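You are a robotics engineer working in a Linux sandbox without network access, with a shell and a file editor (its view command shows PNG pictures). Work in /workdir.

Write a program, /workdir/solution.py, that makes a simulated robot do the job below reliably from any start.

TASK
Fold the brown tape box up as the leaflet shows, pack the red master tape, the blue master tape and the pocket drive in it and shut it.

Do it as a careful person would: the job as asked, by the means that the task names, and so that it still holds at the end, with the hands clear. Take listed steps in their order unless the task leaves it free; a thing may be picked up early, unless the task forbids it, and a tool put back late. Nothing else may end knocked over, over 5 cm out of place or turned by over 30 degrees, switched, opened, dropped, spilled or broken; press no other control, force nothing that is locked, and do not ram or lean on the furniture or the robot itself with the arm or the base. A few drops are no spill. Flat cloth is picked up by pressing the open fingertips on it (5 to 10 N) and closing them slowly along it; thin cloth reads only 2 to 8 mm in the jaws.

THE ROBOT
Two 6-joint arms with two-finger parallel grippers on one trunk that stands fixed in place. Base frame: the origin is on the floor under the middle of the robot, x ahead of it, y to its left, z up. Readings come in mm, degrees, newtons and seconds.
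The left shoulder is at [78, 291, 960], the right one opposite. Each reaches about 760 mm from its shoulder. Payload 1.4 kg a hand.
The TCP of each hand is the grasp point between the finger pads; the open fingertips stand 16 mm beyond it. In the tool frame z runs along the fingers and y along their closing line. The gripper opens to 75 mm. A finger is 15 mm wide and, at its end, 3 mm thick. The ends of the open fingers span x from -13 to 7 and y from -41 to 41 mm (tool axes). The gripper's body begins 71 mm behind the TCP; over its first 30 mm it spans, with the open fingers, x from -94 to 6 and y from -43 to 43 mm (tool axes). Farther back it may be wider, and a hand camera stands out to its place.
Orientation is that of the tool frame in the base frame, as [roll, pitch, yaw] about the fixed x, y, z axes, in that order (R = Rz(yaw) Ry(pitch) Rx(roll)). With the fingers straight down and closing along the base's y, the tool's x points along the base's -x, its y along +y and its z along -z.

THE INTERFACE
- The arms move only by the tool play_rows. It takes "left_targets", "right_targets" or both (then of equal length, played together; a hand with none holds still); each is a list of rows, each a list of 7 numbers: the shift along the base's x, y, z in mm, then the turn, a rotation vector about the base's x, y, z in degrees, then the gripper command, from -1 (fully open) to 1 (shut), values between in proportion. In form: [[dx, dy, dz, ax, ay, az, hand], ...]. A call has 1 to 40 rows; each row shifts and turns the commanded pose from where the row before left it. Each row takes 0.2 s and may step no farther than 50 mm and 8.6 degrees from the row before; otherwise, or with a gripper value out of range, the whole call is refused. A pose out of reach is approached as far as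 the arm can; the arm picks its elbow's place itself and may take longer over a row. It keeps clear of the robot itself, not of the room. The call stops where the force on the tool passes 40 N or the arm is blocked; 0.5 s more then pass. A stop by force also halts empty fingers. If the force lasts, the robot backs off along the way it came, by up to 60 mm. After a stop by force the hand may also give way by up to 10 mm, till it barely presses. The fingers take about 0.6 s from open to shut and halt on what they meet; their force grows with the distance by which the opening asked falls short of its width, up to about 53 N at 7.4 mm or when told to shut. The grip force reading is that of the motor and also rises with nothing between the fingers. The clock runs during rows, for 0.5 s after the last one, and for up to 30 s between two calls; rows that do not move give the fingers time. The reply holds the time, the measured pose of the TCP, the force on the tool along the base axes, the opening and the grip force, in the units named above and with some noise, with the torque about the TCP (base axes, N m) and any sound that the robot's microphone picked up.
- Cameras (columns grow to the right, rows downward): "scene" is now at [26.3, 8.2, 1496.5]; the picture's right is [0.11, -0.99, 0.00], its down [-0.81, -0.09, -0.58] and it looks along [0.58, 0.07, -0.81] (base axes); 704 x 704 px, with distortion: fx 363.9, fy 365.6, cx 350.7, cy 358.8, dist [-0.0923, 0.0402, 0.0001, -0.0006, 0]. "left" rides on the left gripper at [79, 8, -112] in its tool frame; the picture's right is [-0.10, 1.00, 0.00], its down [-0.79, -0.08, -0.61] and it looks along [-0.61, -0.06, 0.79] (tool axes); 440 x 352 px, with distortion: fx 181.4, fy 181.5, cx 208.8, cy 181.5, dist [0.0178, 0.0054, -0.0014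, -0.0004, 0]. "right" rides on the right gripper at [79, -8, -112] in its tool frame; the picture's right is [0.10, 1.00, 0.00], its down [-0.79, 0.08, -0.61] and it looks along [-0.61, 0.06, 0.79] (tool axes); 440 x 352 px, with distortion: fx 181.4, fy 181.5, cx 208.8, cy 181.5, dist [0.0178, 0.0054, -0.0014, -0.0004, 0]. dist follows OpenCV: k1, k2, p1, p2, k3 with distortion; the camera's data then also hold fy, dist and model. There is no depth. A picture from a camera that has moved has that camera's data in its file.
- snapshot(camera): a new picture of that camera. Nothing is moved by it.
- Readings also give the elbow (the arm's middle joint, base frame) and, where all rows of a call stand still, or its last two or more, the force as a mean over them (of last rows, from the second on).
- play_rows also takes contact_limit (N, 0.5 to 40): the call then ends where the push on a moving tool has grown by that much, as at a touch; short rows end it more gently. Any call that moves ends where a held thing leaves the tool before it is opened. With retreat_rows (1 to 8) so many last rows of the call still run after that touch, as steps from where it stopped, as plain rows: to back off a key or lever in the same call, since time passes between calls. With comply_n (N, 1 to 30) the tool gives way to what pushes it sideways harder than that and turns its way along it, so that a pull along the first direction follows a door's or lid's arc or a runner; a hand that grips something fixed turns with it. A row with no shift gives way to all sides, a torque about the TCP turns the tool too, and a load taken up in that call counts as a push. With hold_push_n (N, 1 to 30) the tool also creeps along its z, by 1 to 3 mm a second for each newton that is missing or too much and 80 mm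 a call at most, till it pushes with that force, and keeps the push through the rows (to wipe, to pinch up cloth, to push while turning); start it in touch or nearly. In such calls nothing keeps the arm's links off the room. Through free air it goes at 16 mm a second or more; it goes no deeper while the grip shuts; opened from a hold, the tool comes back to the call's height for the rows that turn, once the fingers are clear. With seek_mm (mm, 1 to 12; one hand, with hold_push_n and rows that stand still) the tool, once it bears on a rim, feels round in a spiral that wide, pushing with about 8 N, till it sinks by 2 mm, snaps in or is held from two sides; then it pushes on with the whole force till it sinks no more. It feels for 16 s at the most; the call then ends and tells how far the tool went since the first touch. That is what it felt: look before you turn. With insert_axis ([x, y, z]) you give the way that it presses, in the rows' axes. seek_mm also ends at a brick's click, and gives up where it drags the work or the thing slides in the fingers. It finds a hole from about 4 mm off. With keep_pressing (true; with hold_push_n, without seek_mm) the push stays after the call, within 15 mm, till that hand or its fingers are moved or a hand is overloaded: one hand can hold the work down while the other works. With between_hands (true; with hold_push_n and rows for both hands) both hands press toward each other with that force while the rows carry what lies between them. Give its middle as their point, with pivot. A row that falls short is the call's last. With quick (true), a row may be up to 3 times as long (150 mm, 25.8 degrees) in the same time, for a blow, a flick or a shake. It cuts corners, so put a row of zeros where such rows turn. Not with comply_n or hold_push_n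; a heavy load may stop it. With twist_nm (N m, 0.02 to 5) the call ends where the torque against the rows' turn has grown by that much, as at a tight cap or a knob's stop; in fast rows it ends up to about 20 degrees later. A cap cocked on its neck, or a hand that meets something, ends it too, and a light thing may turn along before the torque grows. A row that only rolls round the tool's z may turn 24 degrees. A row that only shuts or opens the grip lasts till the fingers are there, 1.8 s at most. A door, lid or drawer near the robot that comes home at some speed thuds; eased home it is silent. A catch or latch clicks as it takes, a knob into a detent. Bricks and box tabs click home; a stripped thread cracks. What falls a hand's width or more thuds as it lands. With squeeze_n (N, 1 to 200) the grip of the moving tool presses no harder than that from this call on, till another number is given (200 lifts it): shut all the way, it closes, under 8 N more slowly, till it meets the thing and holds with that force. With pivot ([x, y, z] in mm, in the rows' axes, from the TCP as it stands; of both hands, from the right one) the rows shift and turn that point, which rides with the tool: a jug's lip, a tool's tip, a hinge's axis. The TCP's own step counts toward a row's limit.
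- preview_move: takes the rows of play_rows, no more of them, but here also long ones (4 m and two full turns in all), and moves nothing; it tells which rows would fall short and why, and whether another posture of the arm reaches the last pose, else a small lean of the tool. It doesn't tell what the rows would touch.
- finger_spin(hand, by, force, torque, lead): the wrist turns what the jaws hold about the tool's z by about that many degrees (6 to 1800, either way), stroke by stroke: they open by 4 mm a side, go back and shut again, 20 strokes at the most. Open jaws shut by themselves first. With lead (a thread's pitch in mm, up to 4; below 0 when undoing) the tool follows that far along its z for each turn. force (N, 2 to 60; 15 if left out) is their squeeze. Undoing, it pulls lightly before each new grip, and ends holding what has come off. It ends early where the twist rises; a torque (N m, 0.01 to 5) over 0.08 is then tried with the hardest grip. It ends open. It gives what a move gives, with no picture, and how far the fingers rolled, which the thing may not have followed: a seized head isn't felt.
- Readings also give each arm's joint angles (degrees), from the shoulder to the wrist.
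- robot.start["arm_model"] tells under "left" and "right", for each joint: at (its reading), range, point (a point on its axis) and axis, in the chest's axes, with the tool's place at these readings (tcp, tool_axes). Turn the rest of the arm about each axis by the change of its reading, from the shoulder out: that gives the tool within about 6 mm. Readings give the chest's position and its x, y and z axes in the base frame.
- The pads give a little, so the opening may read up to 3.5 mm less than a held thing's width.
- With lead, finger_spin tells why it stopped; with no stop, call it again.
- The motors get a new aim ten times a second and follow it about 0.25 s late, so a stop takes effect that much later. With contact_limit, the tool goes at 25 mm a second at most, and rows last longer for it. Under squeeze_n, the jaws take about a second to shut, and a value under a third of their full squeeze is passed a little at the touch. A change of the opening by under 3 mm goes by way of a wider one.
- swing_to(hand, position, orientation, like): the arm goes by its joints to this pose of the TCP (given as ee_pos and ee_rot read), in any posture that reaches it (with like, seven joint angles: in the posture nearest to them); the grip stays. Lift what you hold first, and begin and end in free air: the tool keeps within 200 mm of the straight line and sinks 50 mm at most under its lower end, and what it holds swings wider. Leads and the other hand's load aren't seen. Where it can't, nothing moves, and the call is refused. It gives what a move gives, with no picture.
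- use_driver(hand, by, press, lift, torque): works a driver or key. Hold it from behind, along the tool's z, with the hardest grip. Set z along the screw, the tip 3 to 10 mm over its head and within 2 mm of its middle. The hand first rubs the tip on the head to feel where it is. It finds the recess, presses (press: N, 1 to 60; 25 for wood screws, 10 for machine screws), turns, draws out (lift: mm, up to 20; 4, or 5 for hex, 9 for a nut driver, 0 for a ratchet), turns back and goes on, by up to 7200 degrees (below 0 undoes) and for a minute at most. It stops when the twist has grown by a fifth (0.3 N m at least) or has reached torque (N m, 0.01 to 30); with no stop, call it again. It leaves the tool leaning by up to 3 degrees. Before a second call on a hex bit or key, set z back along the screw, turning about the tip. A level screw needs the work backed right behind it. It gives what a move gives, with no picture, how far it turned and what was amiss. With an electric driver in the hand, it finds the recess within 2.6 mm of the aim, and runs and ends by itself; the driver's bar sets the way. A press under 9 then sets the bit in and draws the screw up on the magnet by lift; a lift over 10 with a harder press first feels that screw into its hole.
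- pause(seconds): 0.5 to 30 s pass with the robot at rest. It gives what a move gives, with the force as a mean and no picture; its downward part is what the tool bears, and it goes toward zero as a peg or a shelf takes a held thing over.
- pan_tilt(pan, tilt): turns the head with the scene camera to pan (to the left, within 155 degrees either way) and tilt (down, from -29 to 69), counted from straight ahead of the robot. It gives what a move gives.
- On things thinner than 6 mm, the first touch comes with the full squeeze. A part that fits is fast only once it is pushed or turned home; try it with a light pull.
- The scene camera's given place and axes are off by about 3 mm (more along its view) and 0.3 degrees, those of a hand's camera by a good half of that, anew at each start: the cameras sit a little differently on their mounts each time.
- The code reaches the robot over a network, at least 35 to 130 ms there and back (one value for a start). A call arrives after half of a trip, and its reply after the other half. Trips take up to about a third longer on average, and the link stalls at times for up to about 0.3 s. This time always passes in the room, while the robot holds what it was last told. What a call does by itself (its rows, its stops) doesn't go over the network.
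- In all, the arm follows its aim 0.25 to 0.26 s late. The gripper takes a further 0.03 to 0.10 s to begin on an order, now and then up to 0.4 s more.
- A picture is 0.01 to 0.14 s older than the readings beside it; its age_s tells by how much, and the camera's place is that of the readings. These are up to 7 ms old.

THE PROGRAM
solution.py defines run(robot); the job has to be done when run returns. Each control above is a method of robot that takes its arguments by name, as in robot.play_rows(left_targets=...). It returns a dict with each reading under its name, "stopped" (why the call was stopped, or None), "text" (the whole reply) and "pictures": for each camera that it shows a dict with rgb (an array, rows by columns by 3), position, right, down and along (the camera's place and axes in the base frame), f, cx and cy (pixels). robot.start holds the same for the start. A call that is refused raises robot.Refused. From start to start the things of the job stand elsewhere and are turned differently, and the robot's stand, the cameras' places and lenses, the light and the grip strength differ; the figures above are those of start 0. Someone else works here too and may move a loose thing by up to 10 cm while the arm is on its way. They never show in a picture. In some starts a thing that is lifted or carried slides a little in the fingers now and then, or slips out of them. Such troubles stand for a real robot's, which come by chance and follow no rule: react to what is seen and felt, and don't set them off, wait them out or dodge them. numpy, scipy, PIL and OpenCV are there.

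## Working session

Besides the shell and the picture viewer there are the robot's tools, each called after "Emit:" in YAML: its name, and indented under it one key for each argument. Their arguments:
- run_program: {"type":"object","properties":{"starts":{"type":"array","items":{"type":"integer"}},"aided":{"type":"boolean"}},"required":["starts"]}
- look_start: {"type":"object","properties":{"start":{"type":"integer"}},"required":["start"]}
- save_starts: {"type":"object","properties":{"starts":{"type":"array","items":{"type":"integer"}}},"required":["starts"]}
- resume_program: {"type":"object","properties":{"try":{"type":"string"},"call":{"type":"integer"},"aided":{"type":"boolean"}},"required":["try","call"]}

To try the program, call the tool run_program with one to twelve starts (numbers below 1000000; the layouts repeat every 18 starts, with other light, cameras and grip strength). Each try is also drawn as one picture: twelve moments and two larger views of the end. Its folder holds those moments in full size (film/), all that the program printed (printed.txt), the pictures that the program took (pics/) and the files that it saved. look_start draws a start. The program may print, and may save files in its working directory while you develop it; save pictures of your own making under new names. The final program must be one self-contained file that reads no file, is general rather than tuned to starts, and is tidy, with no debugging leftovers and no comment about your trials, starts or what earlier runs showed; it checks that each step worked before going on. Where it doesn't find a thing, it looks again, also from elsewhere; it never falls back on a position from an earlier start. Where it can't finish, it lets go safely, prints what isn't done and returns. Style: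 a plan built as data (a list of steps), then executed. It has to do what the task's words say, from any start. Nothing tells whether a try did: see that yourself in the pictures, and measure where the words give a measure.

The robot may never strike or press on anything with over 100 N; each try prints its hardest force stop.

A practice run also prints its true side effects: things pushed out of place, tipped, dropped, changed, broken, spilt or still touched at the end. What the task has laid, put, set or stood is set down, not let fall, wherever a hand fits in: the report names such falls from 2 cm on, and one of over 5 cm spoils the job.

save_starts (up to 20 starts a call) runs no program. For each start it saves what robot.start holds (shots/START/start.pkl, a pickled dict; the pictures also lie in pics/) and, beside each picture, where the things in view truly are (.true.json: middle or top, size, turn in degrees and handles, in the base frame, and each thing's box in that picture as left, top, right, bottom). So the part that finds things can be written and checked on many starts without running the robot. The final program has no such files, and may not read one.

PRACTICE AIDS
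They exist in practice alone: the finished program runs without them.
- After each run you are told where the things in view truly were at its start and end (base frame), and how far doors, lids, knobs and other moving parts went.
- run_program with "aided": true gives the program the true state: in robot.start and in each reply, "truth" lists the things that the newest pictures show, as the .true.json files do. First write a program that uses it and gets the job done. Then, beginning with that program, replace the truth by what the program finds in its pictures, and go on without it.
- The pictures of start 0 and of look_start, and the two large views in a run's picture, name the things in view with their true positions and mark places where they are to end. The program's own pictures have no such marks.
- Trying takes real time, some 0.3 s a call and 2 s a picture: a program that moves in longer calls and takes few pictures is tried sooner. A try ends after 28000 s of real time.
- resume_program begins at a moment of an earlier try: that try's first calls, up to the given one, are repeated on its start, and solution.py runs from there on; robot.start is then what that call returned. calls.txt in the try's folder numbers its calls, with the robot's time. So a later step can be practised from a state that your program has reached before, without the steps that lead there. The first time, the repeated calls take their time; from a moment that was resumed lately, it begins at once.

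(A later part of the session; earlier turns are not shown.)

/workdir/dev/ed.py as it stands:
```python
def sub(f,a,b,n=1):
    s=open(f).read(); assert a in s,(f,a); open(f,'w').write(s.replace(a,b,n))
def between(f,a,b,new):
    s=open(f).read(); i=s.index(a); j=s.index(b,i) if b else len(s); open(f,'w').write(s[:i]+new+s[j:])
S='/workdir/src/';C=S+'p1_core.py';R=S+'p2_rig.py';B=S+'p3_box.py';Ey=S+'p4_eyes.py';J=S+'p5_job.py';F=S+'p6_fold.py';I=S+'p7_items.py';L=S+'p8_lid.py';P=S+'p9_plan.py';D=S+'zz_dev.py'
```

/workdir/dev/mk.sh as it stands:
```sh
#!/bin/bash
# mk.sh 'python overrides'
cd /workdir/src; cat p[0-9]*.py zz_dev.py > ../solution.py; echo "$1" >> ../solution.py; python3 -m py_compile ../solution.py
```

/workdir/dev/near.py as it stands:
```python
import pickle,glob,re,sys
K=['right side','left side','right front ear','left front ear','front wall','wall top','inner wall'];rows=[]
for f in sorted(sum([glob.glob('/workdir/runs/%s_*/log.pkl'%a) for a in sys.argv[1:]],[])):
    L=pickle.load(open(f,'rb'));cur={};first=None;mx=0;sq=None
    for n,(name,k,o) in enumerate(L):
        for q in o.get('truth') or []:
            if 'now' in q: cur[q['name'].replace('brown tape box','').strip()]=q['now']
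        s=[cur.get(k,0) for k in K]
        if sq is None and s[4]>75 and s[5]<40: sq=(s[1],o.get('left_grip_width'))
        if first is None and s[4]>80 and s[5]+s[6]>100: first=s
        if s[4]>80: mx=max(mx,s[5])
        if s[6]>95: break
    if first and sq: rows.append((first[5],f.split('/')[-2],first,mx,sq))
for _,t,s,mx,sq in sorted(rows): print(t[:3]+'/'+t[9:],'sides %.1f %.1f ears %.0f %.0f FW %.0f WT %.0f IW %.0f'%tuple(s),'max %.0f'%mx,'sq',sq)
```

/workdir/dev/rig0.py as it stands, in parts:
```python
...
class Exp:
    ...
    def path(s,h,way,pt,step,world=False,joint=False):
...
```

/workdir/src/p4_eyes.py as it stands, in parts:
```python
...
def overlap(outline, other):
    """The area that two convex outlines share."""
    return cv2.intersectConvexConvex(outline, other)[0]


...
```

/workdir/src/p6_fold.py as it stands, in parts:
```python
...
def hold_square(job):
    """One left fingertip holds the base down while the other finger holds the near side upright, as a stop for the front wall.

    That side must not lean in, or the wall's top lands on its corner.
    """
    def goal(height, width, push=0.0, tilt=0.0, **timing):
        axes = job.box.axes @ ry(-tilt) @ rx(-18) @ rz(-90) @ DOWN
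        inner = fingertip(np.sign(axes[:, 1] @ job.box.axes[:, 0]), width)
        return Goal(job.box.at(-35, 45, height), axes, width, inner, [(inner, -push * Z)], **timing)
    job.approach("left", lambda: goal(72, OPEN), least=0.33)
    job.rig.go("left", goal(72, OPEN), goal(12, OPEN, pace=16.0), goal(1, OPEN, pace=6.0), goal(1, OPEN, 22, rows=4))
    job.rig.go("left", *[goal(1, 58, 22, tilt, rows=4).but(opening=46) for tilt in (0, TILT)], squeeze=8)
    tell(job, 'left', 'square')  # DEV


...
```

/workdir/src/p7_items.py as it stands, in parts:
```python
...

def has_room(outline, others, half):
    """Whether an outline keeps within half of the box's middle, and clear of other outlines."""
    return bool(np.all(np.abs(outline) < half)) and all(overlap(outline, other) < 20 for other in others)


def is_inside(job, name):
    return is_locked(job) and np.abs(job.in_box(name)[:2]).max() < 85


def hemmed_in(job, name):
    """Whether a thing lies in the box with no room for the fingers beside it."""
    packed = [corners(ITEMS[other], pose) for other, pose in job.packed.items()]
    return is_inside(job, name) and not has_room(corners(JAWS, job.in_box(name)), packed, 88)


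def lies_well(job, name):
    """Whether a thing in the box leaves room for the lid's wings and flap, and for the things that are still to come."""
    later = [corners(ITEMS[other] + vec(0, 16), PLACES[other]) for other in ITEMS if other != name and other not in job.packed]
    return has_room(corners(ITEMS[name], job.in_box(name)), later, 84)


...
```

Emit:
resume_program:
  try: "061_start147"
  call: 225
  aided: true

```text
start 147: the program ran to its end; ended at 594 s after 79 calls; force stops 0; side effects: none; picture: runs/075_start147/film.png
truly, at the start (base frame, mm): brown tape box middle [503.0, 188.0, 751.0], turned 8.0 degrees; master tape middle [390.0, -104.0, 758.0], turned 150.0 degrees; brown tape box inside top [503.0, 189.0, 753.0], turned 8.0 degrees; master tape middle [473.0, -275.0, 758.0], turned 6.0 degrees; pocket drive middle [512.0, -102.0, 758.0], turned -81.0 degrees; brown tape box left side middle [387.0, 172.0, 751.0], turned to 0.0 degrees (shut 90.0, open 0.0); brown tape box left front ear middle [403.0, 51.0, 751.0], turned to -0.0 degrees (shut 90.0, open 0.0); brown tape box left back ear middle [371.0, 293.0, 751.0], turned to 0.0 degrees (shut 90.0, open 0.0); brown tape box front wall middle [519.0, 66.0, 751.0], turned to -0.0 degrees (shut 90.0, open 0.0); brown tape box wall top middle [523.0, 38.0, 751.0], turned to -0.0 degrees (shut 90.0, open 0.0); brown tape box inner wall middle [527.0, 10.0, 751.0], turned to -0.0 degrees (shut 90.0, open 0.0); brown tape box back wall middle [487.0, 309.0, 751.0], turned to -0.0 degrees (shut 90.0, open 0.0); brown tape box left lid wing middle [365.0, 414.0, 751.0], turned to 0.0 degrees (shut 90.0, open 0.0); brown tape box right side middle [619.0, 203.0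, 751.0], turned to 0.0 degrees (shut 90.0, open 0.0); brown tape box right front ear middle [635.0, 81.0, 751.0], turned to -0.0 degrees (shut 90.0, open 0.0); brown tape box lid middle [472.0, 425.0, 751.0], turned to 0.0 degrees (shut 90.0, open 0.0)
truly, at the end (base frame, mm): brown tape box middle [392.0, 135.0, 752.0], turned 3.0 degrees; master tape middle [364.0, -229.0, 758.0], turned -180.0 degrees; brown tape box inside top [392.0, 136.0, 753.0], turned 3.0 degrees; master tape middle [473.0, -275.0, 758.0], turned 6.0 degrees; pocket drive middle [384.0, -346.0, 758.0], turned 0.0 degrees; brown tape box left lid wing middle [270.0, 371.0, 751.0], turned to -0.0 degrees (shut 90.0, open 0.0); brown tape box lid flap middle [371.0, 486.0, 752.0], turned to 0.1 degrees (shut 90.0, open 0.0); brown tape box lid middle [378.0, 373.0, 751.0], turned to 0.1 degrees (shut 90.0, open 0.0); brown tape box left back ear middle [324.0, 222.0, 777.0], turned to 92.9 degrees (shut 90.0, open 0.0); brown tape box back wall middle [385.0, 257.0, 752.0], turned to -0.1 degrees (shut 90.0, open 0.0); brown tape box right lid wing middle [484.0, 383.0, 752.0], turned to 0.2 degrees (shut 90.0, open 0.0); brown tape box right back ear middle [450.0, 233.0, 778.0], turned to 86.5 degrees (shut 90.0, open 0.0); brown tape box left side middle [301.0, 129.0, 777.0], turned to 90.7 degrees (shut 90.0, open 0.0)
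truly, parts that move: brown tape box left side turns from 90 (shut) to 0 (open) degrees: 0 at the start, 0 to 90.7 on the way, 90.7 at the end; brown tape box left front ear turns from 90 (shut) to 0 (open) degrees: -0 at the start, -0 to 107.8 on the way, 89.6 at the end; brown tape box left back ear turns from 90 (shut) to 0 (open) degrees: 0 at the start, 0 to 93.1 on the way, 92.9 at the end; brown tape box front wall turns from 90 (shut) to 0 (open) degrees: -0 at the start, -0.5 to 91.2 on the way, 89.4 at the end; brown tape box wall top turns from 90 (shut) to 0 (open) degrees: -0 at the start, -0 to 98.3 on the way, 89.2 at the end; brown tape box inner wall turns from 90 (shut) to 0 (open) degrees: -0 at the start, -0 to 110.1 on the way, 90 at the end; brown tape box back wall turns from 90 (shut) to 0 (open) degrees: -0 at the start, -0.7 to 0.9 on the way, -0.1 at the end; brown tape box left lid wing turns from 90 (shut) to 0 (open) degrees: 0 at the start, 0 to 0 on the way, -0 at the end
The box is folded, packed and shut.
```

```bash
cd /workdir; python3 dev/near.py 075; cut -c1-150 runs/075_start147/log.txt | grep -v look | tail -32
```

```text
075/147 sides 90.6 90.7 ears 93 93 FW 91 WT 98 IW 24 max 98 sq (89.8, 54.5)
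#30 square l want [-35  45   1] is [-43  48   2] F [ 1  0 25] w54 box(387,133,0)3/0 nS=90 FW=6 WT=3 IW=2 
#32 f[0. 0.] r want [ -10 -100   79] is [-10 -93  87] F [-2 -2  1] w61 fFE=90 FW=90 nFE=90 WT=8 IW=6 
#33 f[ 0. -2.] r want [ -10 -100   79] is [ -9 -93  86] F [ 0 -3  3] w62  
#34 f[ 0. -4.] r want [ -10 -100   79] is [ -9 -96  78] F [-1 -2  4] w62  
#35   hinge error 4
#35 d95 r26 m170 o0 r want [ -10 -103   79] is [ -9 -97  79] F [ 1 -4  3] w62 box(387,134,0)3/0  
#36 d107 r26 m170 o-0 r want [-10 -92  78] is [ -9 -92  79] F [-1 -7  1] w61 fFE=96 nFE=100 WT=14 IW=10 
#37 d116 r25 m170 o-0 r want [-10 -86  77] is [-10 -89  76] F [-1 -7  2] w61 fFE=98 nFE=107 WT=21 
#38 d128 r24 m170 o0 r want [-10 -83  75] is [-10 -84  74] F [-1 -6  2] w60 WT=32 IW=11 
#39 d142 r23 m170 o1 r want [-10 -78  72] is [-10 -80  69] F [-1 -7  4] w57 WT=45 
#40 d160 r22 m170 o1 r want [-10 -74  67] is [ -9 -77  64] F [-2 -5  5] w53 WT=61 
#41 d164 r22 m170 o2 r want [-10 -71  60] is [ -8 -76  62] F [ 0 -5  8] w46 WT=63 
#42 d170 r22 m170 o3 r want [-10 -68  59] is [ -9 -75  60] F [ 0 -6  7] w46 WT=66 IW=14 
#43 d175 r23 m170 o4 r want [-10 -66  56] is [ -9 -74  59] F [-2 -9  9] w43 nFE=104 WT=69 
#44 d175 r23 m170 o5 r want [-10 -65  54] is [ -9 -74  58] F [ 3 -7 10] w43  
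#45 d178 r23 m205 o5 r want [-10 -65  54] is [-10 -73  57] F [ 0 -7 10] w43 nFE=101 WT=72 IW=16 
#46 d181 r23 m240 o6 r want [-10 -65  52] is [ -9 -73  56] F [ 2 -7 10] w43 fS=87 WT=75 
#47 d189 r32 m240 o7 r want [-10 -65  51] is [-10 -64  52] F [-2 -7  9] w43 fS=89 nFE=99 WT=82 
#48 f[0. 0.] r want [-10 -99  38] is [  -9 -101   30] F [-1 -2  5] w40 fS=91 fFE=93 nFE=93 WT=98 IW=24 
#49   (the held thing left the tool;)
#50 f[0. 1.] r want [-10 -99  24] is [  -9 -102   23] F [ 0 -2  6] w33 fFE=91 nFE=92 IW=42 
#51 f[0. 1.] r want [-10 -99  14] is [  -9 -101   22] F [-3 -5  8] w28 IW=51 
#52 f[ 0. -1.] r want [-10 -99  14] is [  -9 -101   19] F [3 0 7] w27 IW=54 
#53 f[ 0. -2.] r want [-10 -99  10] is [-10 -99  17] F [-2 -6  6] w23 fFE=90 nFE=90 IW=61 
#54 f[ 0. -3.] r want [-10 -99  10] is [ -9 -99  18] F [ 0 -3 10] w23  
#55 f[ 0. -4.] r want [-10 -99  10] is [ -9 -99  18] F [ 2 -2 10] w23  
#56 shut r want [-10 -99  10] is [  -9 -100   19] F [ 0 -3  3] w8 box(388,134,0)3/0 fS=89 WT=70 IW=110 
#60 shut r want [-10 -99  10] is [  -9 -100   18] F [-1 -4  2] w9 box(388,135,0)3/0 WT=84 IW=97 
#62 off r want [-10 -94 118] is [ -9 -95 119] F [-2 -2 -2] w26  
#75 top r want [-10 -81  48] is [-10 -85  45] F [-1  1 17] w0 box(392,135,1)3/0 WT=88 IW=91 
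#79 END 
#79 wall 117 sim 593.6
```

```bash
cd /workdir; python3 - <<'E'
import sys;sys.path.insert(0,'dev')
from ed import *
sub(F,"for tilt in (0, TILT)]","for tilt in (0, 2)]")
between(I,"def has_room(","def is_inside",'''def has_room(outline, others, margin):
    """Whether an outline in the box keeps a margin from its walls, and clear of other outlines."""
    return bool(np.all(np.abs(outline - (0, 4)) + margin < (88, 92))) and all(overlap(outline, other) < 20 for other in others)


''')
sub(I,"packed, 88)","packed, 0)");sub(I,"later, 84)","later, 5)")
E
dev/mk.sh 'OVERRIDE=0;GO_ON=False;SAB={118:2};SLIP={7:{"red tape":(12,-6,0)},144:{"blue tape":(13,0,0)},138:{"blue tape":(10,22,0)},159:{"pocket drive":(0,-10,0)},121:{"red tape":(-25,30,25)},111:{"pocket drive":(20,8,6),"red tape":(6,24,0)}}.get(START,{})'; timeout 300 python3 dev/dry.py 2>&1 | tail -8
```

```text
10  101 drag put dragbox fS:53 nS:43 fW:53 nW:43 fl:53 put put put {'lock_front:r': [3, 0]}
11  103 put drag put dragbox fS:53 nS:45 fW:53 nW:43 fl:53 put put put {'lock_front:r': [4, 0]}
12  974 fS:53 nS:45 fW:53 nW:43 fl:53 put put put {'lock_front:r': [4, 0]}
13  101 drag dragbox dragbox fS:53 nS:45 fW:53 nW:43 fl:53 put put put {'lock_front:r': [3, 0]}
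14  999 put dragbox fS:53 nS:43 fW:53 nW:43 fl:53 put put put {'lock_front:r': [4, 0]}
15  105 put drag drag put dragbox fS:53 nS:45 fW:53 nW:43 fl:53 put put put {'lock_front:r': [3, 0]}
16  100 put put fS:53 nS:45 fW:53 nW:43 fl:53 put put put {'lock_front:r': [4, 0]}
17  104 drag drag put dragbox fS:53 nS:29 fW:53 nW:31 fl:53 put put put {'lock_front:r': [5, 0], 'set_down:r': [4, 0]}
```

Emit:
run_program:
  starts: [202,199,198,7,144,138,159,121,111,118,185,193]
  aided: true

```text
start 202: the program ran to its end; ended at 1095 s after 562 calls; force stops 0; side effects: none; picture: runs/076_start202/film.png
truly, at the start (base frame, mm): brown tape box middle [394.0, 42.0, 752.0], turned 13.0 degrees; master tape middle [416.0, -272.0, 758.0], turned -10.0 degrees; brown tape box inside top [394.0, 43.0, 753.0], turned 13.0 degrees; master tape middle [473.0, -385.0, 758.0], turned -96.0 degrees; pocket drive middle [329.0, -387.0, 758.0], turned -90.0 degrees; brown tape box left side middle [280.0, 16.0, 752.0], turned to -0.0 degrees (shut 90.0, open 0.0); brown tape box left front ear middle [306.0, -103.0, 752.0], turned to -0.0 degrees (shut 90.0, open 0.0); brown tape box left back ear middle [253.0, 135.0, 752.0], turned to -0.0 degrees (shut 90.0, open 0.0); brown tape box front wall middle [420.0, -78.0, 752.0], turned to -0.0 degrees (shut 90.0, open 0.0); brown tape box wall top middle [427.0, -106.0, 752.0], turned to -0.0 degrees (shut 90.0, open 0.0); brown tape box inner wall middle [433.0, -134.0, 752.0], turned to 0.0 degrees (shut 90.0, open 0.0); brown tape box back wall middle [367.0, 161.0, 752.0], turned to -0.1 degrees (shut 90.0, open 0.0); brown tape box right side middle [508.0, 67.0, 752.0], turned to -0.0 degrees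 (shut 90.0, open 0.0); brown tape box right front ear middle [535.0, -52.0, 752.0], turned to -0.0 degrees (shut 90.0, open 0.0); brown tape box left lid wing middle [237.0, 256.0, 752.0], turned to 0.0 degrees (shut 90.0, open 0.0); brown tape box right back ear middle [482.0, 186.0, 752.0], turned to -0.0 degrees (shut 90.0, open 0.0)
truly, at the end (base frame, mm): brown tape box middle [398.0, -66.0, 751.0], turned 0.0 degrees; master tape middle [435.0, -104.0, 761.0], turned 89.0 degrees; brown tape box inside top [398.0, -65.0, 753.0], turned 0.0 degrees; master tape middle [359.0, -100.0, 761.0], turned -90.0 degrees; pocket drive middle [394.0, -18.0, 761.0], turned 0.0 degrees; brown tape box wall top middle [398.0, -160.0, 803.0], turned to 86.2 degrees (shut 90.0, open 0.0); brown tape box front wall middle [398.0, -163.0, 777.0], turned to 89.5 degrees (shut 90.0, open 0.0); brown tape box inner wall middle [398.0, -156.0, 778.0], turned to 93.0 degrees (shut 90.0, open 0.0); brown tape box lid flap middle [398.0, -151.0, 775.0], turned to 85.4 degrees (shut 90.0, open 0.0); brown tape box left side middle [307.0, -67.0, 777.0], turned to 90.3 degrees (shut 90.0, open 0.0); brown tape box right front ear middle [461.0, -159.0, 777.0], turned to 89.6 degrees (shut 90.0, open 0.0)
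truly, parts that move: brown tape box left side turns from 90 (shut) to 0 (open) degrees: -0 at the start, -0 to 147.2 on the way, 90.3 at the end; brown tape box left front ear turns from 90 (shut) to 0 (open) degrees: -0 at the start, -31.1 to 152.2 on the way, 89.6 at the end; brown tape box left back ear turns from 90 (shut) to 0 (open) degrees: -0 at the start, -31.1 to 164.3 on the way, 91.7 at the end; brown tape box front wall turns from 90 (shut) to 0 (open) degrees: -0 at the start, -3.6 to 91.3 on the way, 89.5 at the end; brown tape box wall top turns from 90 (shut) to 0 (open) degrees: -0 at the start, -0.2 to 98.4 on the way, 86.2 at the end; brown tape box inner wall turns from 90 (shut) to 0 (open) degrees: 0 at the start, 0 to 110.5 on the way, 93 at the end; brown tape box back wall turns from 90 (shut) to 0 (open) degrees: -0.1 at the start, -1.8 to 90.5 on the way, 87.7 at the end; brown tape box right side turns from 90 (shut) to 0 (open) degrees: -0 at the start, -0 to 141.6 on the way, 89.6 at the end
The box is folded, packed and shut.

start 199: the program ran to its end; ended at 1204 s after 617 calls; force stops 2, the hardest at 40 N; side effects: none; picture: runs/076_start199/film.png
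truly, at the start (base frame, mm): brown tape box middle [331.0, 238.0, 751.0], turned -1.0 degrees; master tape middle [309.0, -217.0, 758.0], turned -99.0 degrees; brown tape box inside top [331.0, 239.0, 753.0], turned -1.0 degrees; master tape middle [509.0, -84.0, 758.0], turned -125.0 degrees; pocket drive middle [659.0, -80.0, 758.0], turned -162.0 degrees; brown tape box front wall middle [328.0, 115.0, 751.0], turned to -0.0 degrees (shut 90.0, open 0.0); brown tape box wall top middle [328.0, 87.0, 751.0], turned to -0.0 degrees (shut 90.0, open 0.0); brown tape box left front ear middle [211.0, 118.0, 751.0], turned to -0.0 degrees (shut 90.0, open 0.0); brown tape box left side middle [214.0, 241.0, 751.0], turned to 0.0 degrees (shut 90.0, open 0.0); brown tape box inner wall middle [327.0, 58.0, 751.0], turned to 0.0 degrees (shut 90.0, open 0.0); brown tape box right front ear middle [445.0, 112.0, 751.0], turned to -0.0 degrees (shut 90.0, open 0.0); brown tape box right side middle [448.0, 235.0, 751.0], turned to 0.0 degrees (shut 90.0, open 0.0); brown tape box back wall middle [334.0, 360.0, 751.0], turned to -0.0 degrees (shut 90.0, open 0.0); brown tape box left back ear middle [217.0, 362.0, 751.0], turned to 0.0 degrees (shut 90.0, open 0.0); brown tape box right back ear middle [451.0, 357.0, 751.0], turned to 0.0 degrees (shut 90.0, open 0.0); brown tape box lid middle [337.0, 477.0, 751.0], turned to 0.0 degrees (shut 90.0, open 0.0)
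truly, at the end (base frame, mm): brown tape box middle [402.0, -68.0, 751.0], turned 0.0 degrees; master tape middle [438.0, -99.0, 761.0], turned -91.0 degrees; brown tape box inside top [402.0, -66.0, 753.0], turned 0.0 degrees; master tape middle [360.0, -105.0, 761.0], turned -94.0 degrees; pocket drive middle [398.0, -19.0, 761.0], turned 180.0 degrees; brown tape box wall top middle [402.0, -162.0, 803.0], turned to 87.7 degrees (shut 90.0, open 0.0); brown tape box front wall middle [402.0, -165.0, 777.0], turned to 89.4 degrees (shut 90.0, open 0.0); brown tape box inner wall middle [402.0, -158.0, 778.0], turned to 91.5 degrees (shut 90.0, open 0.0); brown tape box lid flap middle [402.0, -153.0, 775.0], turned to 85.5 degrees (shut 90.0, open 0.0)
truly, parts that move: brown tape box front wall turns from 90 (shut) to 0 (open) degrees: -0 at the start, -2.9 to 91 on the way, 89.4 at the end; brown tape box wall top turns from 90 (shut) to 0 (open) degrees: -0 at the start, -0.2 to 98.1 on the way, 87.7 at the end; brown tape box left front ear turns from 90 (shut) to 0 (open) degrees: -0 at the start, -11.6 to 152.1 on the way, 89.6 at the end; brown tape box left side turns from 90 (shut) to 0 (open) degrees: 0 at the start, 0 to 141.7 on the way, 89.6 at the end; brown tape box inner wall turns from 90 (shut) to 0 (open) degrees: 0 at the start, 0 to 111.5 on the way, 91.5 at the end; brown tape box right front ear turns from 90 (shut) to 0 (open) degrees: -0 at the start, -24.3 to 151.3 on the way, 89.6 at the end; brown tape box right side turns from 90 (shut) to 0 (open) degrees: 0 at the start, 0 to 146.8 on the way, 89.6 at the end; brown tape box back wall turns from 90 (shut) to 0 (open) degrees: -0 at the start, -1 to 1.5 on the way, 0 at the end
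The box is folded, packed and shut.

start 198: the program ran to its end; ended at 1284 s after 649 calls; force stops 0; side effects: none; picture: runs/076_start198/film.png
truly, at the start (base frame, mm): brown tape box middle [473.0, 196.0, 751.0], turned -17.0 degrees; master tape middle [379.0, -229.0, 758.0], turned -100.0 degrees; brown tape box inside top [474.0, 197.0, 753.0], turned -17.0 degrees; master tape middle [735.0, -82.0, 758.0], turned -60.0 degrees; pocket drive middle [519.0, -97.0, 758.0], turned 22.0 degrees; brown tape box left front ear middle [325.0, 113.0, 751.0], turned to -0.0 degrees (shut 90.0, open 0.0); brown tape box left side middle [361.0, 230.0, 751.0], turned to 0.0 degrees (shut 90.0, open 0.0); brown tape box front wall middle [437.0, 79.0, 751.0], turned to -0.0 degrees (shut 90.0, open 0.0); brown tape box wall top middle [428.0, 51.0, 751.0], turned to 0.0 degrees (shut 90.0, open 0.0); brown tape box inner wall middle [420.0, 24.0, 751.0], turned to 0.0 degrees (shut 90.0, open 0.0); brown tape box left back ear middle [398.0, 347.0, 751.0], turned to 0.0 degrees (shut 90.0, open 0.0); brown tape box right front ear middle [548.0, 44.0, 751.0], turned to -0.0 degrees (shut 90.0, open 0.0); brown tape box back wall middle [509.0, 312.0, 751.0], turned to -0.0 degrees (shut 90.0, open 0.0); brown tape box right side middle [585.0, 161.0, 751.0], turned to 0.0 degrees (shut 90.0, open 0.0); brown tape box right back ear middle [621.0, 277.0, 751.0], turned to 0.0 degrees (shut 90.0, open 0.0); brown tape box left lid wing middle [443.0, 459.0, 751.0], turned to 0.0 degrees (shut 90.0, open 0.0)
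truly, at the end (base frame, mm): brown tape box middle [402.0, -63.0, 751.0], turned 0.0 degrees; master tape middle [439.0, -101.0, 761.0], turned -89.0 degrees; brown tape box inside top [402.0, -62.0, 753.0], turned 0.0 degrees; master tape middle [361.0, -95.0, 761.0], turned -90.0 degrees; pocket drive middle [398.0, -13.0, 761.0], turned -1.0 degrees; brown tape box wall top middle [401.0, -157.0, 803.0], turned to 89.2 degrees (shut 90.0, open 0.0); brown tape box front wall middle [401.0, -160.0, 777.0], turned to 89.4 degrees (shut 90.0, open 0.0); brown tape box inner wall middle [401.0, -153.0, 777.0], turned to 90.0 degrees (shut 90.0, open 0.0); brown tape box lid flap middle [401.0, -149.0, 775.0], turned to 85.5 degrees (shut 90.0, open 0.0); brown tape box left side middle [310.0, -63.0, 777.0], turned to 89.6 degrees (shut 90.0, open 0.0)
truly, parts that move: brown tape box left front ear turns from 90 (shut) to 0 (open) degrees: -0 at the start, -6.2 to 151.6 on the way, 89.6 at the end; brown tape box left side turns from 90 (shut) to 0 (open) degrees: 0 at the start, 0 to 137 on the way, 89.6 at the end; brown tape box front wall turns from 90 (shut) to 0 (open) degrees: -0 at the start, -1.2 to 90.6 on the way, 89.4 at the end; brown tape box wall top turns from 90 (shut) to 0 (open) degrees: 0 at the start, -0.2 to 98.4 on the way, 89.2 at the end; brown tape box inner wall turns from 90 (shut) to 0 (open) degrees: 0 at the start, 0 to 110.1 on the way, 90 at the end; brown tape box left back ear turns from 90 (shut) to 0 (open) degrees: 0 at the start, -5.9 to 164.3 on the way, 92.3 at the end; brown tape box right front ear turns from 90 (shut) to 0 (open) degrees: -0 at the start, -28.6 to 151.8 on the way, 89.6 at the end; brown tape box back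 wall turns from 90 (shut) to 0 (open) degrees: -0 at the start, -2.2 to 1.6 on the way, 0 at the end
The box is folded, packed and shut.

start 7: the program ran to its end; ended at 1172 s after 617 calls; force stops 2, the hardest at 40 N; side effects: none; picture: runs/076_start7/film.png
truly, at the start (base frame, mm): brown tape box middle [472.0, 62.0, 751.0], turned 14.0 degrees; master tape middle [368.0, -218.0, 758.0], turned 171.0 degrees; brown tape box inside top [472.0, 64.0, 753.0], turned 14.0 degrees; master tape middle [503.0, -296.0, 758.0], turned -176.0 degrees; pocket drive middle [621.0, -168.0, 758.0], turned -153.0 degrees; brown tape box left side middle [358.0, 33.0, 751.0], turned to 0.0 degrees (shut 90.0, open 0.0); brown tape box left back ear middle [329.0, 151.0, 751.0], turned to 0.0 degrees (shut 90.0, open 0.0); brown tape box left front ear middle [389.0, -85.0, 751.0], turned to -0.0 degrees (shut 90.0, open 0.0); brown tape box back wall middle [442.0, 181.0, 751.0], turned to -0.0 degrees (shut 90.0, open 0.0); brown tape box left lid wing middle [308.0, 271.0, 751.0], turned to 0.0 degrees (shut 90.0, open 0.0); brown tape box inner wall middle [516.0, -112.0, 751.0], turned to -0.0 degrees (shut 90.0, open 0.0); brown tape box wall top middle [509.0, -84.0, 751.0], turned to -0.0 degrees (shut 90.0, open 0.0); brown tape box front wall middle [502.0, -56.0, 751.0], turned to -0.0 degrees (shut 90.0, open 0.0); brown tape box lid middle [413.0, 294.0, 751.0], turned to 0.0 degrees (shut 90.0, open 0.0); brown tape box right side middle [586.0, 91.0, 751.0], turned to 0.0 degrees (shut 90.0, open 0.0); brown tape box right back ear middle [555.0, 209.0, 751.0], turned to 0.0 degrees (shut 90.0, open 0.0)
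truly, at the end (base frame, mm): brown tape box middle [395.0, -63.0, 751.0], turned 0.0 degrees; master tape middle [440.0, -103.0, 761.0], turned -91.0 degrees; brown tape box inside top [395.0, -61.0, 753.0], turned 0.0 degrees; master tape middle [354.0, -93.0, 761.0], turned -92.0 degrees; pocket drive middle [388.0, -11.0, 761.0], turned 179.0 degrees; brown tape box wall top middle [395.0, -157.0, 803.0], turned to 89.5 degrees (shut 90.0, open 0.0); brown tape box front wall middle [395.0, -160.0, 777.0], turned to 89.4 degrees (shut 90.0, open 0.0); brown tape box inner wall middle [395.0, -153.0, 777.0], turned to 89.7 degrees (shut 90.0, open 0.0); brown tape box lid flap middle [395.0, -148.0, 775.0], turned to 85.4 degrees (shut 90.0, open 0.0)
truly, parts that move: brown tape box left side turns from 90 (shut) to 0 (open) degrees: 0 at the start, 0 to 138.1 on the way, 90.4 at the end; brown tape box left back ear turns from 90 (shut) to 0 (open) degrees: 0 at the start, -7.9 to 164.9 on the way, 92.9 at the end; brown tape box left front ear turns from 90 (shut) to 0 (open) degrees: -0 at the start, -11.2 to 151.3 on the way, 89.6 at the end; brown tape box back wall turns from 90 (shut) to 0 (open) degrees: -0 at the start, -1.7 to 90.5 on the way, 87.7 at the end; brown tape box left lid wing turns from 90 (shut) to 0 (open) degrees: 0 at the start, 0 to 162.9 on the way, 93.4 at the end; brown tape box inner wall turns from 90 (shut) to 0 (open) degrees: -0 at the start, -0 to 108.8 on the way, 89.7 at the end; brown tape box wall top turns from 90 (shut) to 0 (open) degrees: -0 at the start, -0.2 to 98.4 on the way, 89.5 at the end; brown tape box front wall turns from 90 (shut) to 0 (open) degrees: -0 at the start, -3 to 91 on the way, 89.4 at the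 end
trouble: DEV slip
The box is folded, packed and shut.

start 144: the program ran to its end; ended at 1400 s after 692 calls; force stops 2, the hardest at 40 N; side effects: none; picture: runs/076_start144/film.png
truly, at the start (base frame, mm): brown tape box middle [473.0, 196.0, 751.0], turned -17.0 degrees; master tape middle [380.0, -229.0, 758.0], turned -100.0 degrees; brown tape box inside top [474.0, 197.0, 753.0], turned -17.0 degrees; master tape middle [735.0, -81.0, 758.0], turned -60.0 degrees; pocket drive middle [519.0, -97.0, 758.0], turned 22.0 degrees; brown tape box left front ear middle [325.0, 113.0, 751.0], turned to -0.0 degrees (shut 90.0, open 0.0); brown tape box left side middle [361.0, 230.0, 751.0], turned to 0.0 degrees (shut 90.0, open 0.0); brown tape box front wall middle [437.0, 79.0, 751.0], turned to -0.0 degrees (shut 90.0, open 0.0); brown tape box wall top middle [428.0, 51.0, 751.0], turned to 0.0 degrees (shut 90.0, open 0.0); brown tape box inner wall middle [420.0, 24.0, 751.0], turned to 0.0 degrees (shut 90.0, open 0.0); brown tape box left back ear middle [398.0, 347.0, 751.0], turned to 0.0 degrees (shut 90.0, open 0.0); brown tape box right front ear middle [548.0, 44.0, 751.0], turned to -0.0 degrees (shut 90.0, open 0.0); brown tape box back wall middle [509.0, 312.0, 751.0], turned to -0.0 degrees (shut 90.0, open 0.0); brown tape box right side middle [585.0, 161.0, 751.0], turned to 0.0 degrees (shut 90.0, open 0.0); brown tape box right back ear middle [621.0, 277.0, 751.0], turned to 0.0 degrees (shut 90.0, open 0.0); brown tape box left lid wing middle [443.0, 459.0, 751.0], turned to 0.0 degrees (shut 90.0, open 0.0)
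truly, at the end (base frame, mm): brown tape box middle [399.0, -60.0, 751.0], turned 0.0 degrees; master tape middle [447.0, -96.0, 761.0], turned -92.0 degrees; brown tape box inside top [400.0, -59.0, 753.0], turned 0.0 degrees; master tape middle [375.0, -90.0, 761.0], turned 88.0 degrees; pocket drive middle [393.0, -10.0, 761.0], turned -1.0 degrees; brown tape box wall top middle [399.0, -154.0, 803.0], turned to 88.3 degrees (shut 90.0, open 0.0); brown tape box front wall middle [399.0, -157.0, 777.0], turned to 89.4 degrees (shut 90.0, open 0.0); brown tape box inner wall middle [399.0, -150.0, 778.0], turned to 90.9 degrees (shut 90.0, open 0.0); brown tape box lid flap middle [399.0, -145.0, 776.0], turned to 85.7 degrees (shut 90.0, open 0.0)
truly, parts that move: brown tape box left front ear turns from 90 (shut) to 0 (open) degrees: -0 at the start, -17.2 to 151.3 on the way, 89.6 at the end; brown tape box left side turns from 90 (shut) to 0 (open) degrees: 0 at the start, 0 to 142.5 on the way, 90.2 at the end; brown tape box front wall turns from 90 (shut) to 0 (open) degrees: -0 at the start, -2.4 to 91.6 on the way, 89.4 at the end; brown tape box wall top turns from 90 (shut) to 0 (open) degrees: 0 at the start, -0.2 to 98.4 on the way, 88.3 at the end; brown tape box inner wall turns from 90 (shut) to 0 (open) degrees: 0 at the start, 0 to 108.9 on the way, 90.9 at the end; brown tape box left back ear turns from 90 (shut) to 0 (open) degrees: 0 at the start, -17.1 to 164.7 on the way, 93.2 at the end; brown tape box right front ear turns from 90 (shut) to 0 (open) degrees: -0 at the start, -1.1 to 152.2 on the way, 89.6 at the end; brown tape box back wall turns from 90 (shut) to 0 (open) degrees: -0 at the start, -1.7 to 90.5 on the way, 87.6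 at the end
trouble: a move was stopped: stopped in row 9 (right hand): the held thing left the tool; the commanded pose is now the measured one
trouble: the inner wall did not lock
trouble: DEV slip
trouble: a move was stopped: stopped in row 5 (right hand): the held thing left the tool; the commanded pose is now the measured one
The box is folded, packed and shut.

start 138: the program ran to its end; ended at 1326 s after 684 calls; force stops 1, the hardest at 40 N; side effects: none; picture: runs/076_start138/film.png
truly, at the start (base frame, mm): brown tape box middle [363.0, 147.0, 751.0], turned -14.0 degrees; master tape middle [302.0, -277.0, 758.0], turned 100.0 degrees; brown tape box inside top [363.0, 148.0, 753.0], turned -14.0 degrees; master tape middle [303.0, -181.0, 758.0], turned 171.0 degrees; pocket drive middle [416.0, -202.0, 758.0], turned 146.0 degrees; brown tape box front wall middle [334.0, 28.0, 751.0], turned to -0.0 degrees (shut 90.0, open 0.0); brown tape box wall top middle [327.0, 0.0, 751.0], turned to -0.0 degrees (shut 90.0, open 0.0); brown tape box left front ear middle [220.0, 55.0, 751.0], turned to -0.0 degrees (shut 90.0, open 0.0); brown tape box left side middle [249.0, 174.0, 751.0], turned to 0.0 degrees (shut 90.0, open 0.0); brown tape box inner wall middle [320.0, -28.0, 751.0], turned to 0.0 degrees (shut 90.0, open 0.0); brown tape box right front ear middle [448.0, 0.0, 751.0], turned to -0.0 degrees (shut 90.0, open 0.0); brown tape box right side middle [477.0, 119.0, 751.0], turned to 0.0 degrees (shut 90.0, open 0.0); brown tape box back wall middle [391.0, 265.0, 751.0], turned to -0.0 degrees (shut 90.0, open 0.0); brown tape box left back ear middle [278.0, 292.0, 751.0], turned to 0.0 degrees (shut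 90.0, open 0.0); brown tape box right back ear middle [505.0, 237.0, 751.0], turned to 0.0 degrees (shut 90.0, open 0.0); brown tape box lid middle [419.0, 379.0, 751.0], turned to 0.0 degrees (shut 90.0, open 0.0)
truly, at the end (base frame, mm): brown tape box middle [399.0, -60.0, 751.0], turned 1.0 degrees; master tape middle [440.0, -97.0, 761.0], turned -91.0 degrees; brown tape box inside top [399.0, -58.0, 753.0], turned 1.0 degrees; master tape middle [367.0, -89.0, 761.0], turned -91.0 degrees; pocket drive middle [392.0, -11.0, 761.0], turned -179.0 degrees; brown tape box wall top middle [400.0, -153.0, 803.0], turned to 89.5 degrees (shut 90.0, open 0.0); brown tape box front wall middle [400.0, -157.0, 777.0], turned to 89.4 degrees (shut 90.0, open 0.0); brown tape box inner wall middle [400.0, -150.0, 777.0], turned to 89.7 degrees (shut 90.0, open 0.0); brown tape box lid flap middle [400.0, -145.0, 775.0], turned to 85.6 degrees (shut 90.0, open 0.0)
truly, parts that move: brown tape box front wall turns from 90 (shut) to 0 (open) degrees: -0 at the start, -2.8 to 91.5 on the way, 89.4 at the end; brown tape box wall top turns from 90 (shut) to 0 (open) degrees: -0 at the start, -0.2 to 98.3 on the way, 89.5 at the end; brown tape box left front ear turns from 90 (shut) to 0 (open) degrees: -0 at the start, -15 to 152 on the way, 89.6 at the end; brown tape box left side turns from 90 (shut) to 0 (open) degrees: 0 at the start, 0 to 143.4 on the way, 89.6 at the end; brown tape box inner wall turns from 90 (shut) to 0 (open) degrees: 0 at the start, -0.1 to 109.9 on the way, 89.7 at the end; brown tape box right front ear turns from 90 (shut) to 0 (open) degrees: -0 at the start, -19 to 152.7 on the way, 89.6 at the end; brown tape box right side turns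 from 90 (shut) to 0 (open) degrees: 0 at the start, 0 to 144.8 on the way, 89.6 at the end; brown tape box back wall turns from 90 (shut) to 0 (open) degrees: -0 at the start, -0.7 to 1.7 on the way, 0 at the end
trouble: the inner wall did not lock
trouble: DEV slip
The box is folded, packed and shut.

start 159: the program ran to its end; ended at 1249 s after 635 calls; force stops 1, the hardest at 40 N; side effects: none; picture: runs/076_start159/film.png
truly, at the start (base frame, mm): brown tape box middle [537.0, 145.0, 751.0], turned 27.0 degrees; master tape middle [456.0, -270.0, 758.0], turned -42.0 degrees; brown tape box inside top [537.0, 146.0, 753.0], turned 27.0 degrees; master tape middle [650.0, -115.0, 758.0], turned -119.0 degrees; pocket drive middle [450.0, -161.0, 758.0], turned 171.0 degrees; brown tape box left side middle [433.0, 91.0, 751.0], turned to 0.0 degrees (shut 90.0, open 0.0); brown tape box left back ear middle [378.0, 199.0, 751.0], turned to 0.0 degrees (shut 90.0, open 0.0); brown tape box left front ear middle [490.0, -18.0, 751.0], turned to -0.0 degrees (shut 90.0, open 0.0); brown tape box left lid wing middle [331.0, 311.0, 751.0], turned to 0.0 degrees (shut 90.0, open 0.0); brown tape box back wall middle [481.0, 253.0, 751.0], turned to -0.0 degrees (shut 90.0, open 0.0); brown tape box inner wall middle [620.0, -15.0, 751.0], turned to -0.0 degrees (shut 90.0, open 0.0); brown tape box front wall middle [594.0, 36.0, 751.0], turned to -0.0 degrees (shut 90.0, open 0.0); brown tape box wall top middle [607.0, 11.0, 751.0], turned to -0.0 degrees (shut 90.0, open 0.0); brown tape box lid middle [427.0, 357.0, 751.0], turned to 0.0 degrees (shut 90.0, open 0.0); brown tape box right side middle [641.0, 199.0, 751.0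], turned to 0.0 degrees (shut 90.0, open 0.0); brown tape box right back ear middle [585.0, 307.0, 751.0], turned to 0.0 degrees (shut 90.0, open 0.0)
truly, at the end (base frame, mm): brown tape box middle [399.0, -66.0, 751.0], turned -1.0 degrees; master tape middle [437.0, -104.0, 761.0], turned 90.0 degrees; brown tape box inside top [399.0, -64.0, 753.0], turned -1.0 degrees; master tape middle [358.0, -102.0, 761.0], turned -93.0 degrees; pocket drive middle [394.0, -27.0, 761.0], turned 180.0 degrees; brown tape box wall top middle [398.0, -159.0, 803.0], turned to 89.4 degrees (shut 90.0, open 0.0); brown tape box front wall middle [398.0, -163.0, 777.0], turned to 89.4 degrees (shut 90.0, open 0.0); brown tape box inner wall middle [398.0, -156.0, 777.0], turned to 89.8 degrees (shut 90.0, open 0.0); brown tape box lid flap middle [398.0, -151.0, 775.0], turned to 85.4 degrees (shut 90.0, open 0.0)
truly, parts that move: brown tape box left side turns from 90 (shut) to 0 (open) degrees: 0 at the start, 0 to 143.1 on the way, 89.8 at the end; brown tape box left back ear turns from 90 (shut) to 0 (open) degrees: 0 at the start, -14.9 to 164.9 on the way, 92.7 at the end; brown tape box left front ear turns from 90 (shut) to 0 (open) degrees: -0 at the start, -14.6 to 152 on the way, 89.6 at the end; brown tape box left lid wing turns from 90 (shut) to 0 (open) degrees: 0 at the start, 0 to 162.3 on the way, 92.3 at the end; brown tape box back wall turns from 90 (shut) to 0 (open) degrees: -0 at the start, -1.2 to 1.5 on the way, 0 at the end; brown tape box inner wall turns from 90 (shut) to 0 (open) degrees: -0 at the start, -0 to 105.7 on the way, 89.8 at the end; brown tape box front wall turns from 90 (shut) to 0 (open) degrees: -0 at the start, -1.6 to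 90.6 on the way, 89.4 at the end; brown tape box wall top turns from 90 (shut) to 0 (open) degrees: -0 at the start, -0.2 to 98.2 on the way, 89.4 at the end
trouble: DEV slip
The box is folded, packed and shut.

start 121: the program ran to its end; ended at 1256 s after 622 calls; force stops 1, the hardest at 40 N; side effects: none; picture: runs/076_start121/film.png
truly, at the start (base frame, mm): brown tape box middle [535.0, 28.0, 752.0], turned 28.0 degrees; master tape middle [396.0, -310.0, 758.0], turned 153.0 degrees; brown tape box inside top [534.0, 29.0, 753.0], turned 28.0 degrees; master tape middle [507.0, -436.0, 758.0], turned 161.0 degrees; pocket drive middle [591.0, -269.0, 758.0], turned -122.0 degrees; brown tape box left back ear middle [374.0, 79.0, 752.0], turned to -0.0 degrees (shut 90.0, open 0.0); brown tape box left side middle [432.0, -28.0, 752.0], turned to -0.0 degrees (shut 90.0, open 0.0); brown tape box left lid wing middle [326.0, 191.0, 751.0], turned to 0.0 degrees (shut 90.0, open 0.0); brown tape box left front ear middle [490.0, -136.0, 752.0], turned to 0.0 degrees (shut 90.0, open 0.0); brown tape box back wall middle [477.0, 135.0, 752.0], turned to -0.1 degrees (shut 90.0, open 0.0); brown tape box lid middle [422.0, 238.0, 751.0], turned to 0.1 degrees (shut 90.0, open 0.0); brown tape box front wall middle [593.0, -80.0, 752.0], turned to 0.0 degrees (shut 90.0, open 0.0); brown tape box wall top middle [607.0, -105.0, 752.0], turned to 0.0 degrees (shut 90.0, open 0.0); brown tape box lid flap middle [368.0, 337.0, 751.0], turned to -0.0 degrees (shut 90.0, open 0.0); brown tape box inner wall middle [620.0, -130.0, 752.0], turned to 0.0 degrees (shut 90.0, open 0.0); brown tape box right back ear middle [580.0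, 191.0, 752.0], turned to -0.0 degrees (shut 90.0, open 0.0)
truly, at the end (base frame, mm): brown tape box middle [399.0, -69.0, 751.0], turned -1.0 degrees; master tape middle [436.0, -102.0, 761.0], turned 88.0 degrees; brown tape box inside top [399.0, -67.0, 753.0], turned -1.0 degrees; master tape middle [356.0, -101.0, 761.0], turned -92.0 degrees; pocket drive middle [392.0, -19.0, 761.0], turned 179.0 degrees; brown tape box wall top middle [398.0, -162.0, 803.0], turned to 89.4 degrees (shut 90.0, open 0.0); brown tape box front wall middle [398.0, -166.0, 777.0], turned to 89.4 degrees (shut 90.0, open 0.0); brown tape box inner wall middle [398.0, -159.0, 777.0], turned to 89.8 degrees (shut 90.0, open 0.0); brown tape box lid flap middle [398.0, -154.0, 775.0], turned to 85.5 degrees (shut 90.0, open 0.0); brown tape box left side middle [307.0, -68.0, 777.0], turned to 89.9 degrees (shut 90.0, open 0.0); brown tape box right front ear middle [460.0, -163.0, 777.0], turned to 89.6 degrees (shut 90.0, open 0.0)
truly, parts that move: brown tape box left back ear turns from 90 (shut) to 0 (open) degrees: -0 at the start, -16.7 to 164.4 on the way, 92.7 at the end; brown tape box left side turns from 90 (shut) to 0 (open) degrees: -0 at the start, -0 to 143.7 on the way, 89.9 at the end; brown tape box left lid wing turns from 90 (shut) to 0 (open) degrees: 0 at the start, 0 to 163.9 on the way, 93.1 at the end; brown tape box left front ear turns from 90 (shut) to 0 (open) degrees: 0 at the start, -16.4 to 152.4 on the way, 89.6 at the end; brown tape box back wall turns from 90 (shut) to 0 (open) degrees: -0.1 at the start, -1.7 to 1 on the way, 0 at the end; brown tape box lid turns from 90 (shut) to 0 (open) degrees: 0.1 at the start, -1.3 to 94.3 on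 the way, 94.3 at the end; brown tape box front wall turns from 90 (shut) to 0 (open) degrees: 0 at the start, -1.5 to 90.6 on the way, 89.4 at the end; brown tape box wall top turns from 90 (shut) to 0 (open) degrees: 0 at the start, -0.2 to 97.8 on the way, 89.4 at the end
trouble: DEV slip
The box is folded, packed and shut.

start 111: the program ran to its end; ended at 1635 s after 799 calls; force stops 2, the hardest at 40 N; side effects: none; picture: runs/076_start111/film.png
truly, at the start (base frame, mm): brown tape box middle [503.0, 188.0, 751.0], turned 8.0 degrees; master tape middle [390.0, -104.0, 758.0], turned 150.0 degrees; brown tape box inside top [503.0, 189.0, 753.0], turned 8.0 degrees; master tape middle [473.0, -275.0, 758.0], turned 6.0 degrees; pocket drive middle [512.0, -102.0, 758.0], turned -81.0 degrees; brown tape box left side middle [387.0, 172.0, 751.0], turned to 0.0 degrees (shut 90.0, open 0.0); brown tape box left front ear middle [403.0, 51.0, 751.0], turned to -0.0 degrees (shut 90.0, open 0.0); brown tape box left back ear middle [371.0, 293.0, 751.0], turned to 0.0 degrees (shut 90.0, open 0.0); brown tape box front wall middle [519.0, 66.0, 751.0], turned to -0.0 degrees (shut 90.0, open 0.0); brown tape box wall top middle [523.0, 38.0, 751.0], turned to -0.0 degrees (shut 90.0, open 0.0); brown tape box back wall middle [487.0, 309.0, 751.0], turned to -0.0 degrees (shut 90.0, open 0.0); brown tape box inner wall middle [527.0, 10.0, 751.0], turned to -0.0 degrees (shut 90.0, open 0.0); brown tape box left lid wing middle [365.0, 414.0, 751.0], turned to 0.0 degrees (shut 90.0, open 0.0); brown tape box right side middle [619.0, 203.0, 751.0], turned to 0.0 degrees (shut 90.0, open 0.0); brown tape box lid middle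 [472.0, 425.0, 751.0], turned to 0.0 degrees (shut 90.0, open 0.0); brown tape box right front ear middle [635.0, 81.0, 751.0], turned to -0.0 degrees (shut 90.0, open 0.0)
truly, at the end (base frame, mm): brown tape box middle [399.0, -71.0, 751.0], turned -1.0 degrees; master tape middle [434.0, -109.0, 761.0], turned -87.0 degrees; brown tape box inside top [399.0, -69.0, 753.0], turned -1.0 degrees; master tape middle [353.0, -115.0, 761.0], turned 94.0 degrees; pocket drive middle [382.0, -47.0, 761.0], turned 5.0 degrees; brown tape box lid flap middle [402.0, 230.0, 869.0], turned to 70.7 degrees (shut 90.0, open 0.0); brown tape box left lid wing middle [316.0, 149.0, 820.0], turned to 94.2 degrees (shut 90.0, open 0.0); brown tape box left front ear middle [335.0, -163.0, 778.0], turned to 89.6 degrees (shut 90.0, open 0.0); brown tape box wall top middle [397.0, -164.0, 803.0], turned to 82.9 degrees (shut 90.0, open 0.0); brown tape box lid middle [401.0, 156.0, 801.0], turned to 27.7 degrees (shut 90.0, open 0.0); brown tape box front wall middle [397.0, -167.0, 777.0], turned to 89.5 degrees (shut 90.0, open 0.0); brown tape box inner wall middle [397.0, -160.0, 778.0], turned to 96.2 degrees (shut 90.0, open 0.0); brown tape box left side middle [307.0, -70.0, 777.0], turned to 88.9 degrees (shut 90.0, open 0.0)
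truly, parts that move: brown tape box left side turns from 90 (shut) to 0 (open) degrees: 0 at the start, 0 to 138.1 on the way, 88.9 at the end; brown tape box left front ear turns from 90 (shut) to 0 (open) degrees: -0 at the start, -7.3 to 151.5 on the way, 89.6 at the end; brown tape box left back ear turns from 90 (shut) to 0 (open) degrees: 0 at the start, -7.3 to 164.8 on the way, 92.6 at the end; brown tape box front wall turns from 90 (shut) to 0 (open) degrees: -0 at the start, -2.7 to 91.3 on the way, 89.5 at the end; brown tape box wall top turns from 90 (shut) to 0 (open) degrees: -0 at the start, -0.2 to 97.3 on the way, 82.9 at the end; brown tape box back wall turns from 90 (shut) to 0 (open) degrees: -0 at the start, -0.8 to 3.6 on the way, 3.1 at the end; brown tape box inner wall turns from 90 (shut) to 0 (open) degrees: -0 at the start, -0 to 107.7 on the way, 96.2 at the end; brown tape box left lid wing turns from 90 (shut) to 0 (open) degrees: 0 at the start, 0 to 163.5 on the way, 94.2 at the end
trouble: DEV slip
trouble: DEV slip
trouble: the lid does not stay shut
trouble: the lid does not stay shut
trouble: the lid does not stay shut
trouble: the lid does not stay shut
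trouble: the lid does not stay shut
trouble: the lid does not stay shut
Not done: shut the lid (the lid does not stay shut).

start 118: the program ran to its end; ended at 1007 s after 529 calls; force stops 1, the hardest at 40 N; side effects: none; picture: runs/076_start118/film.png
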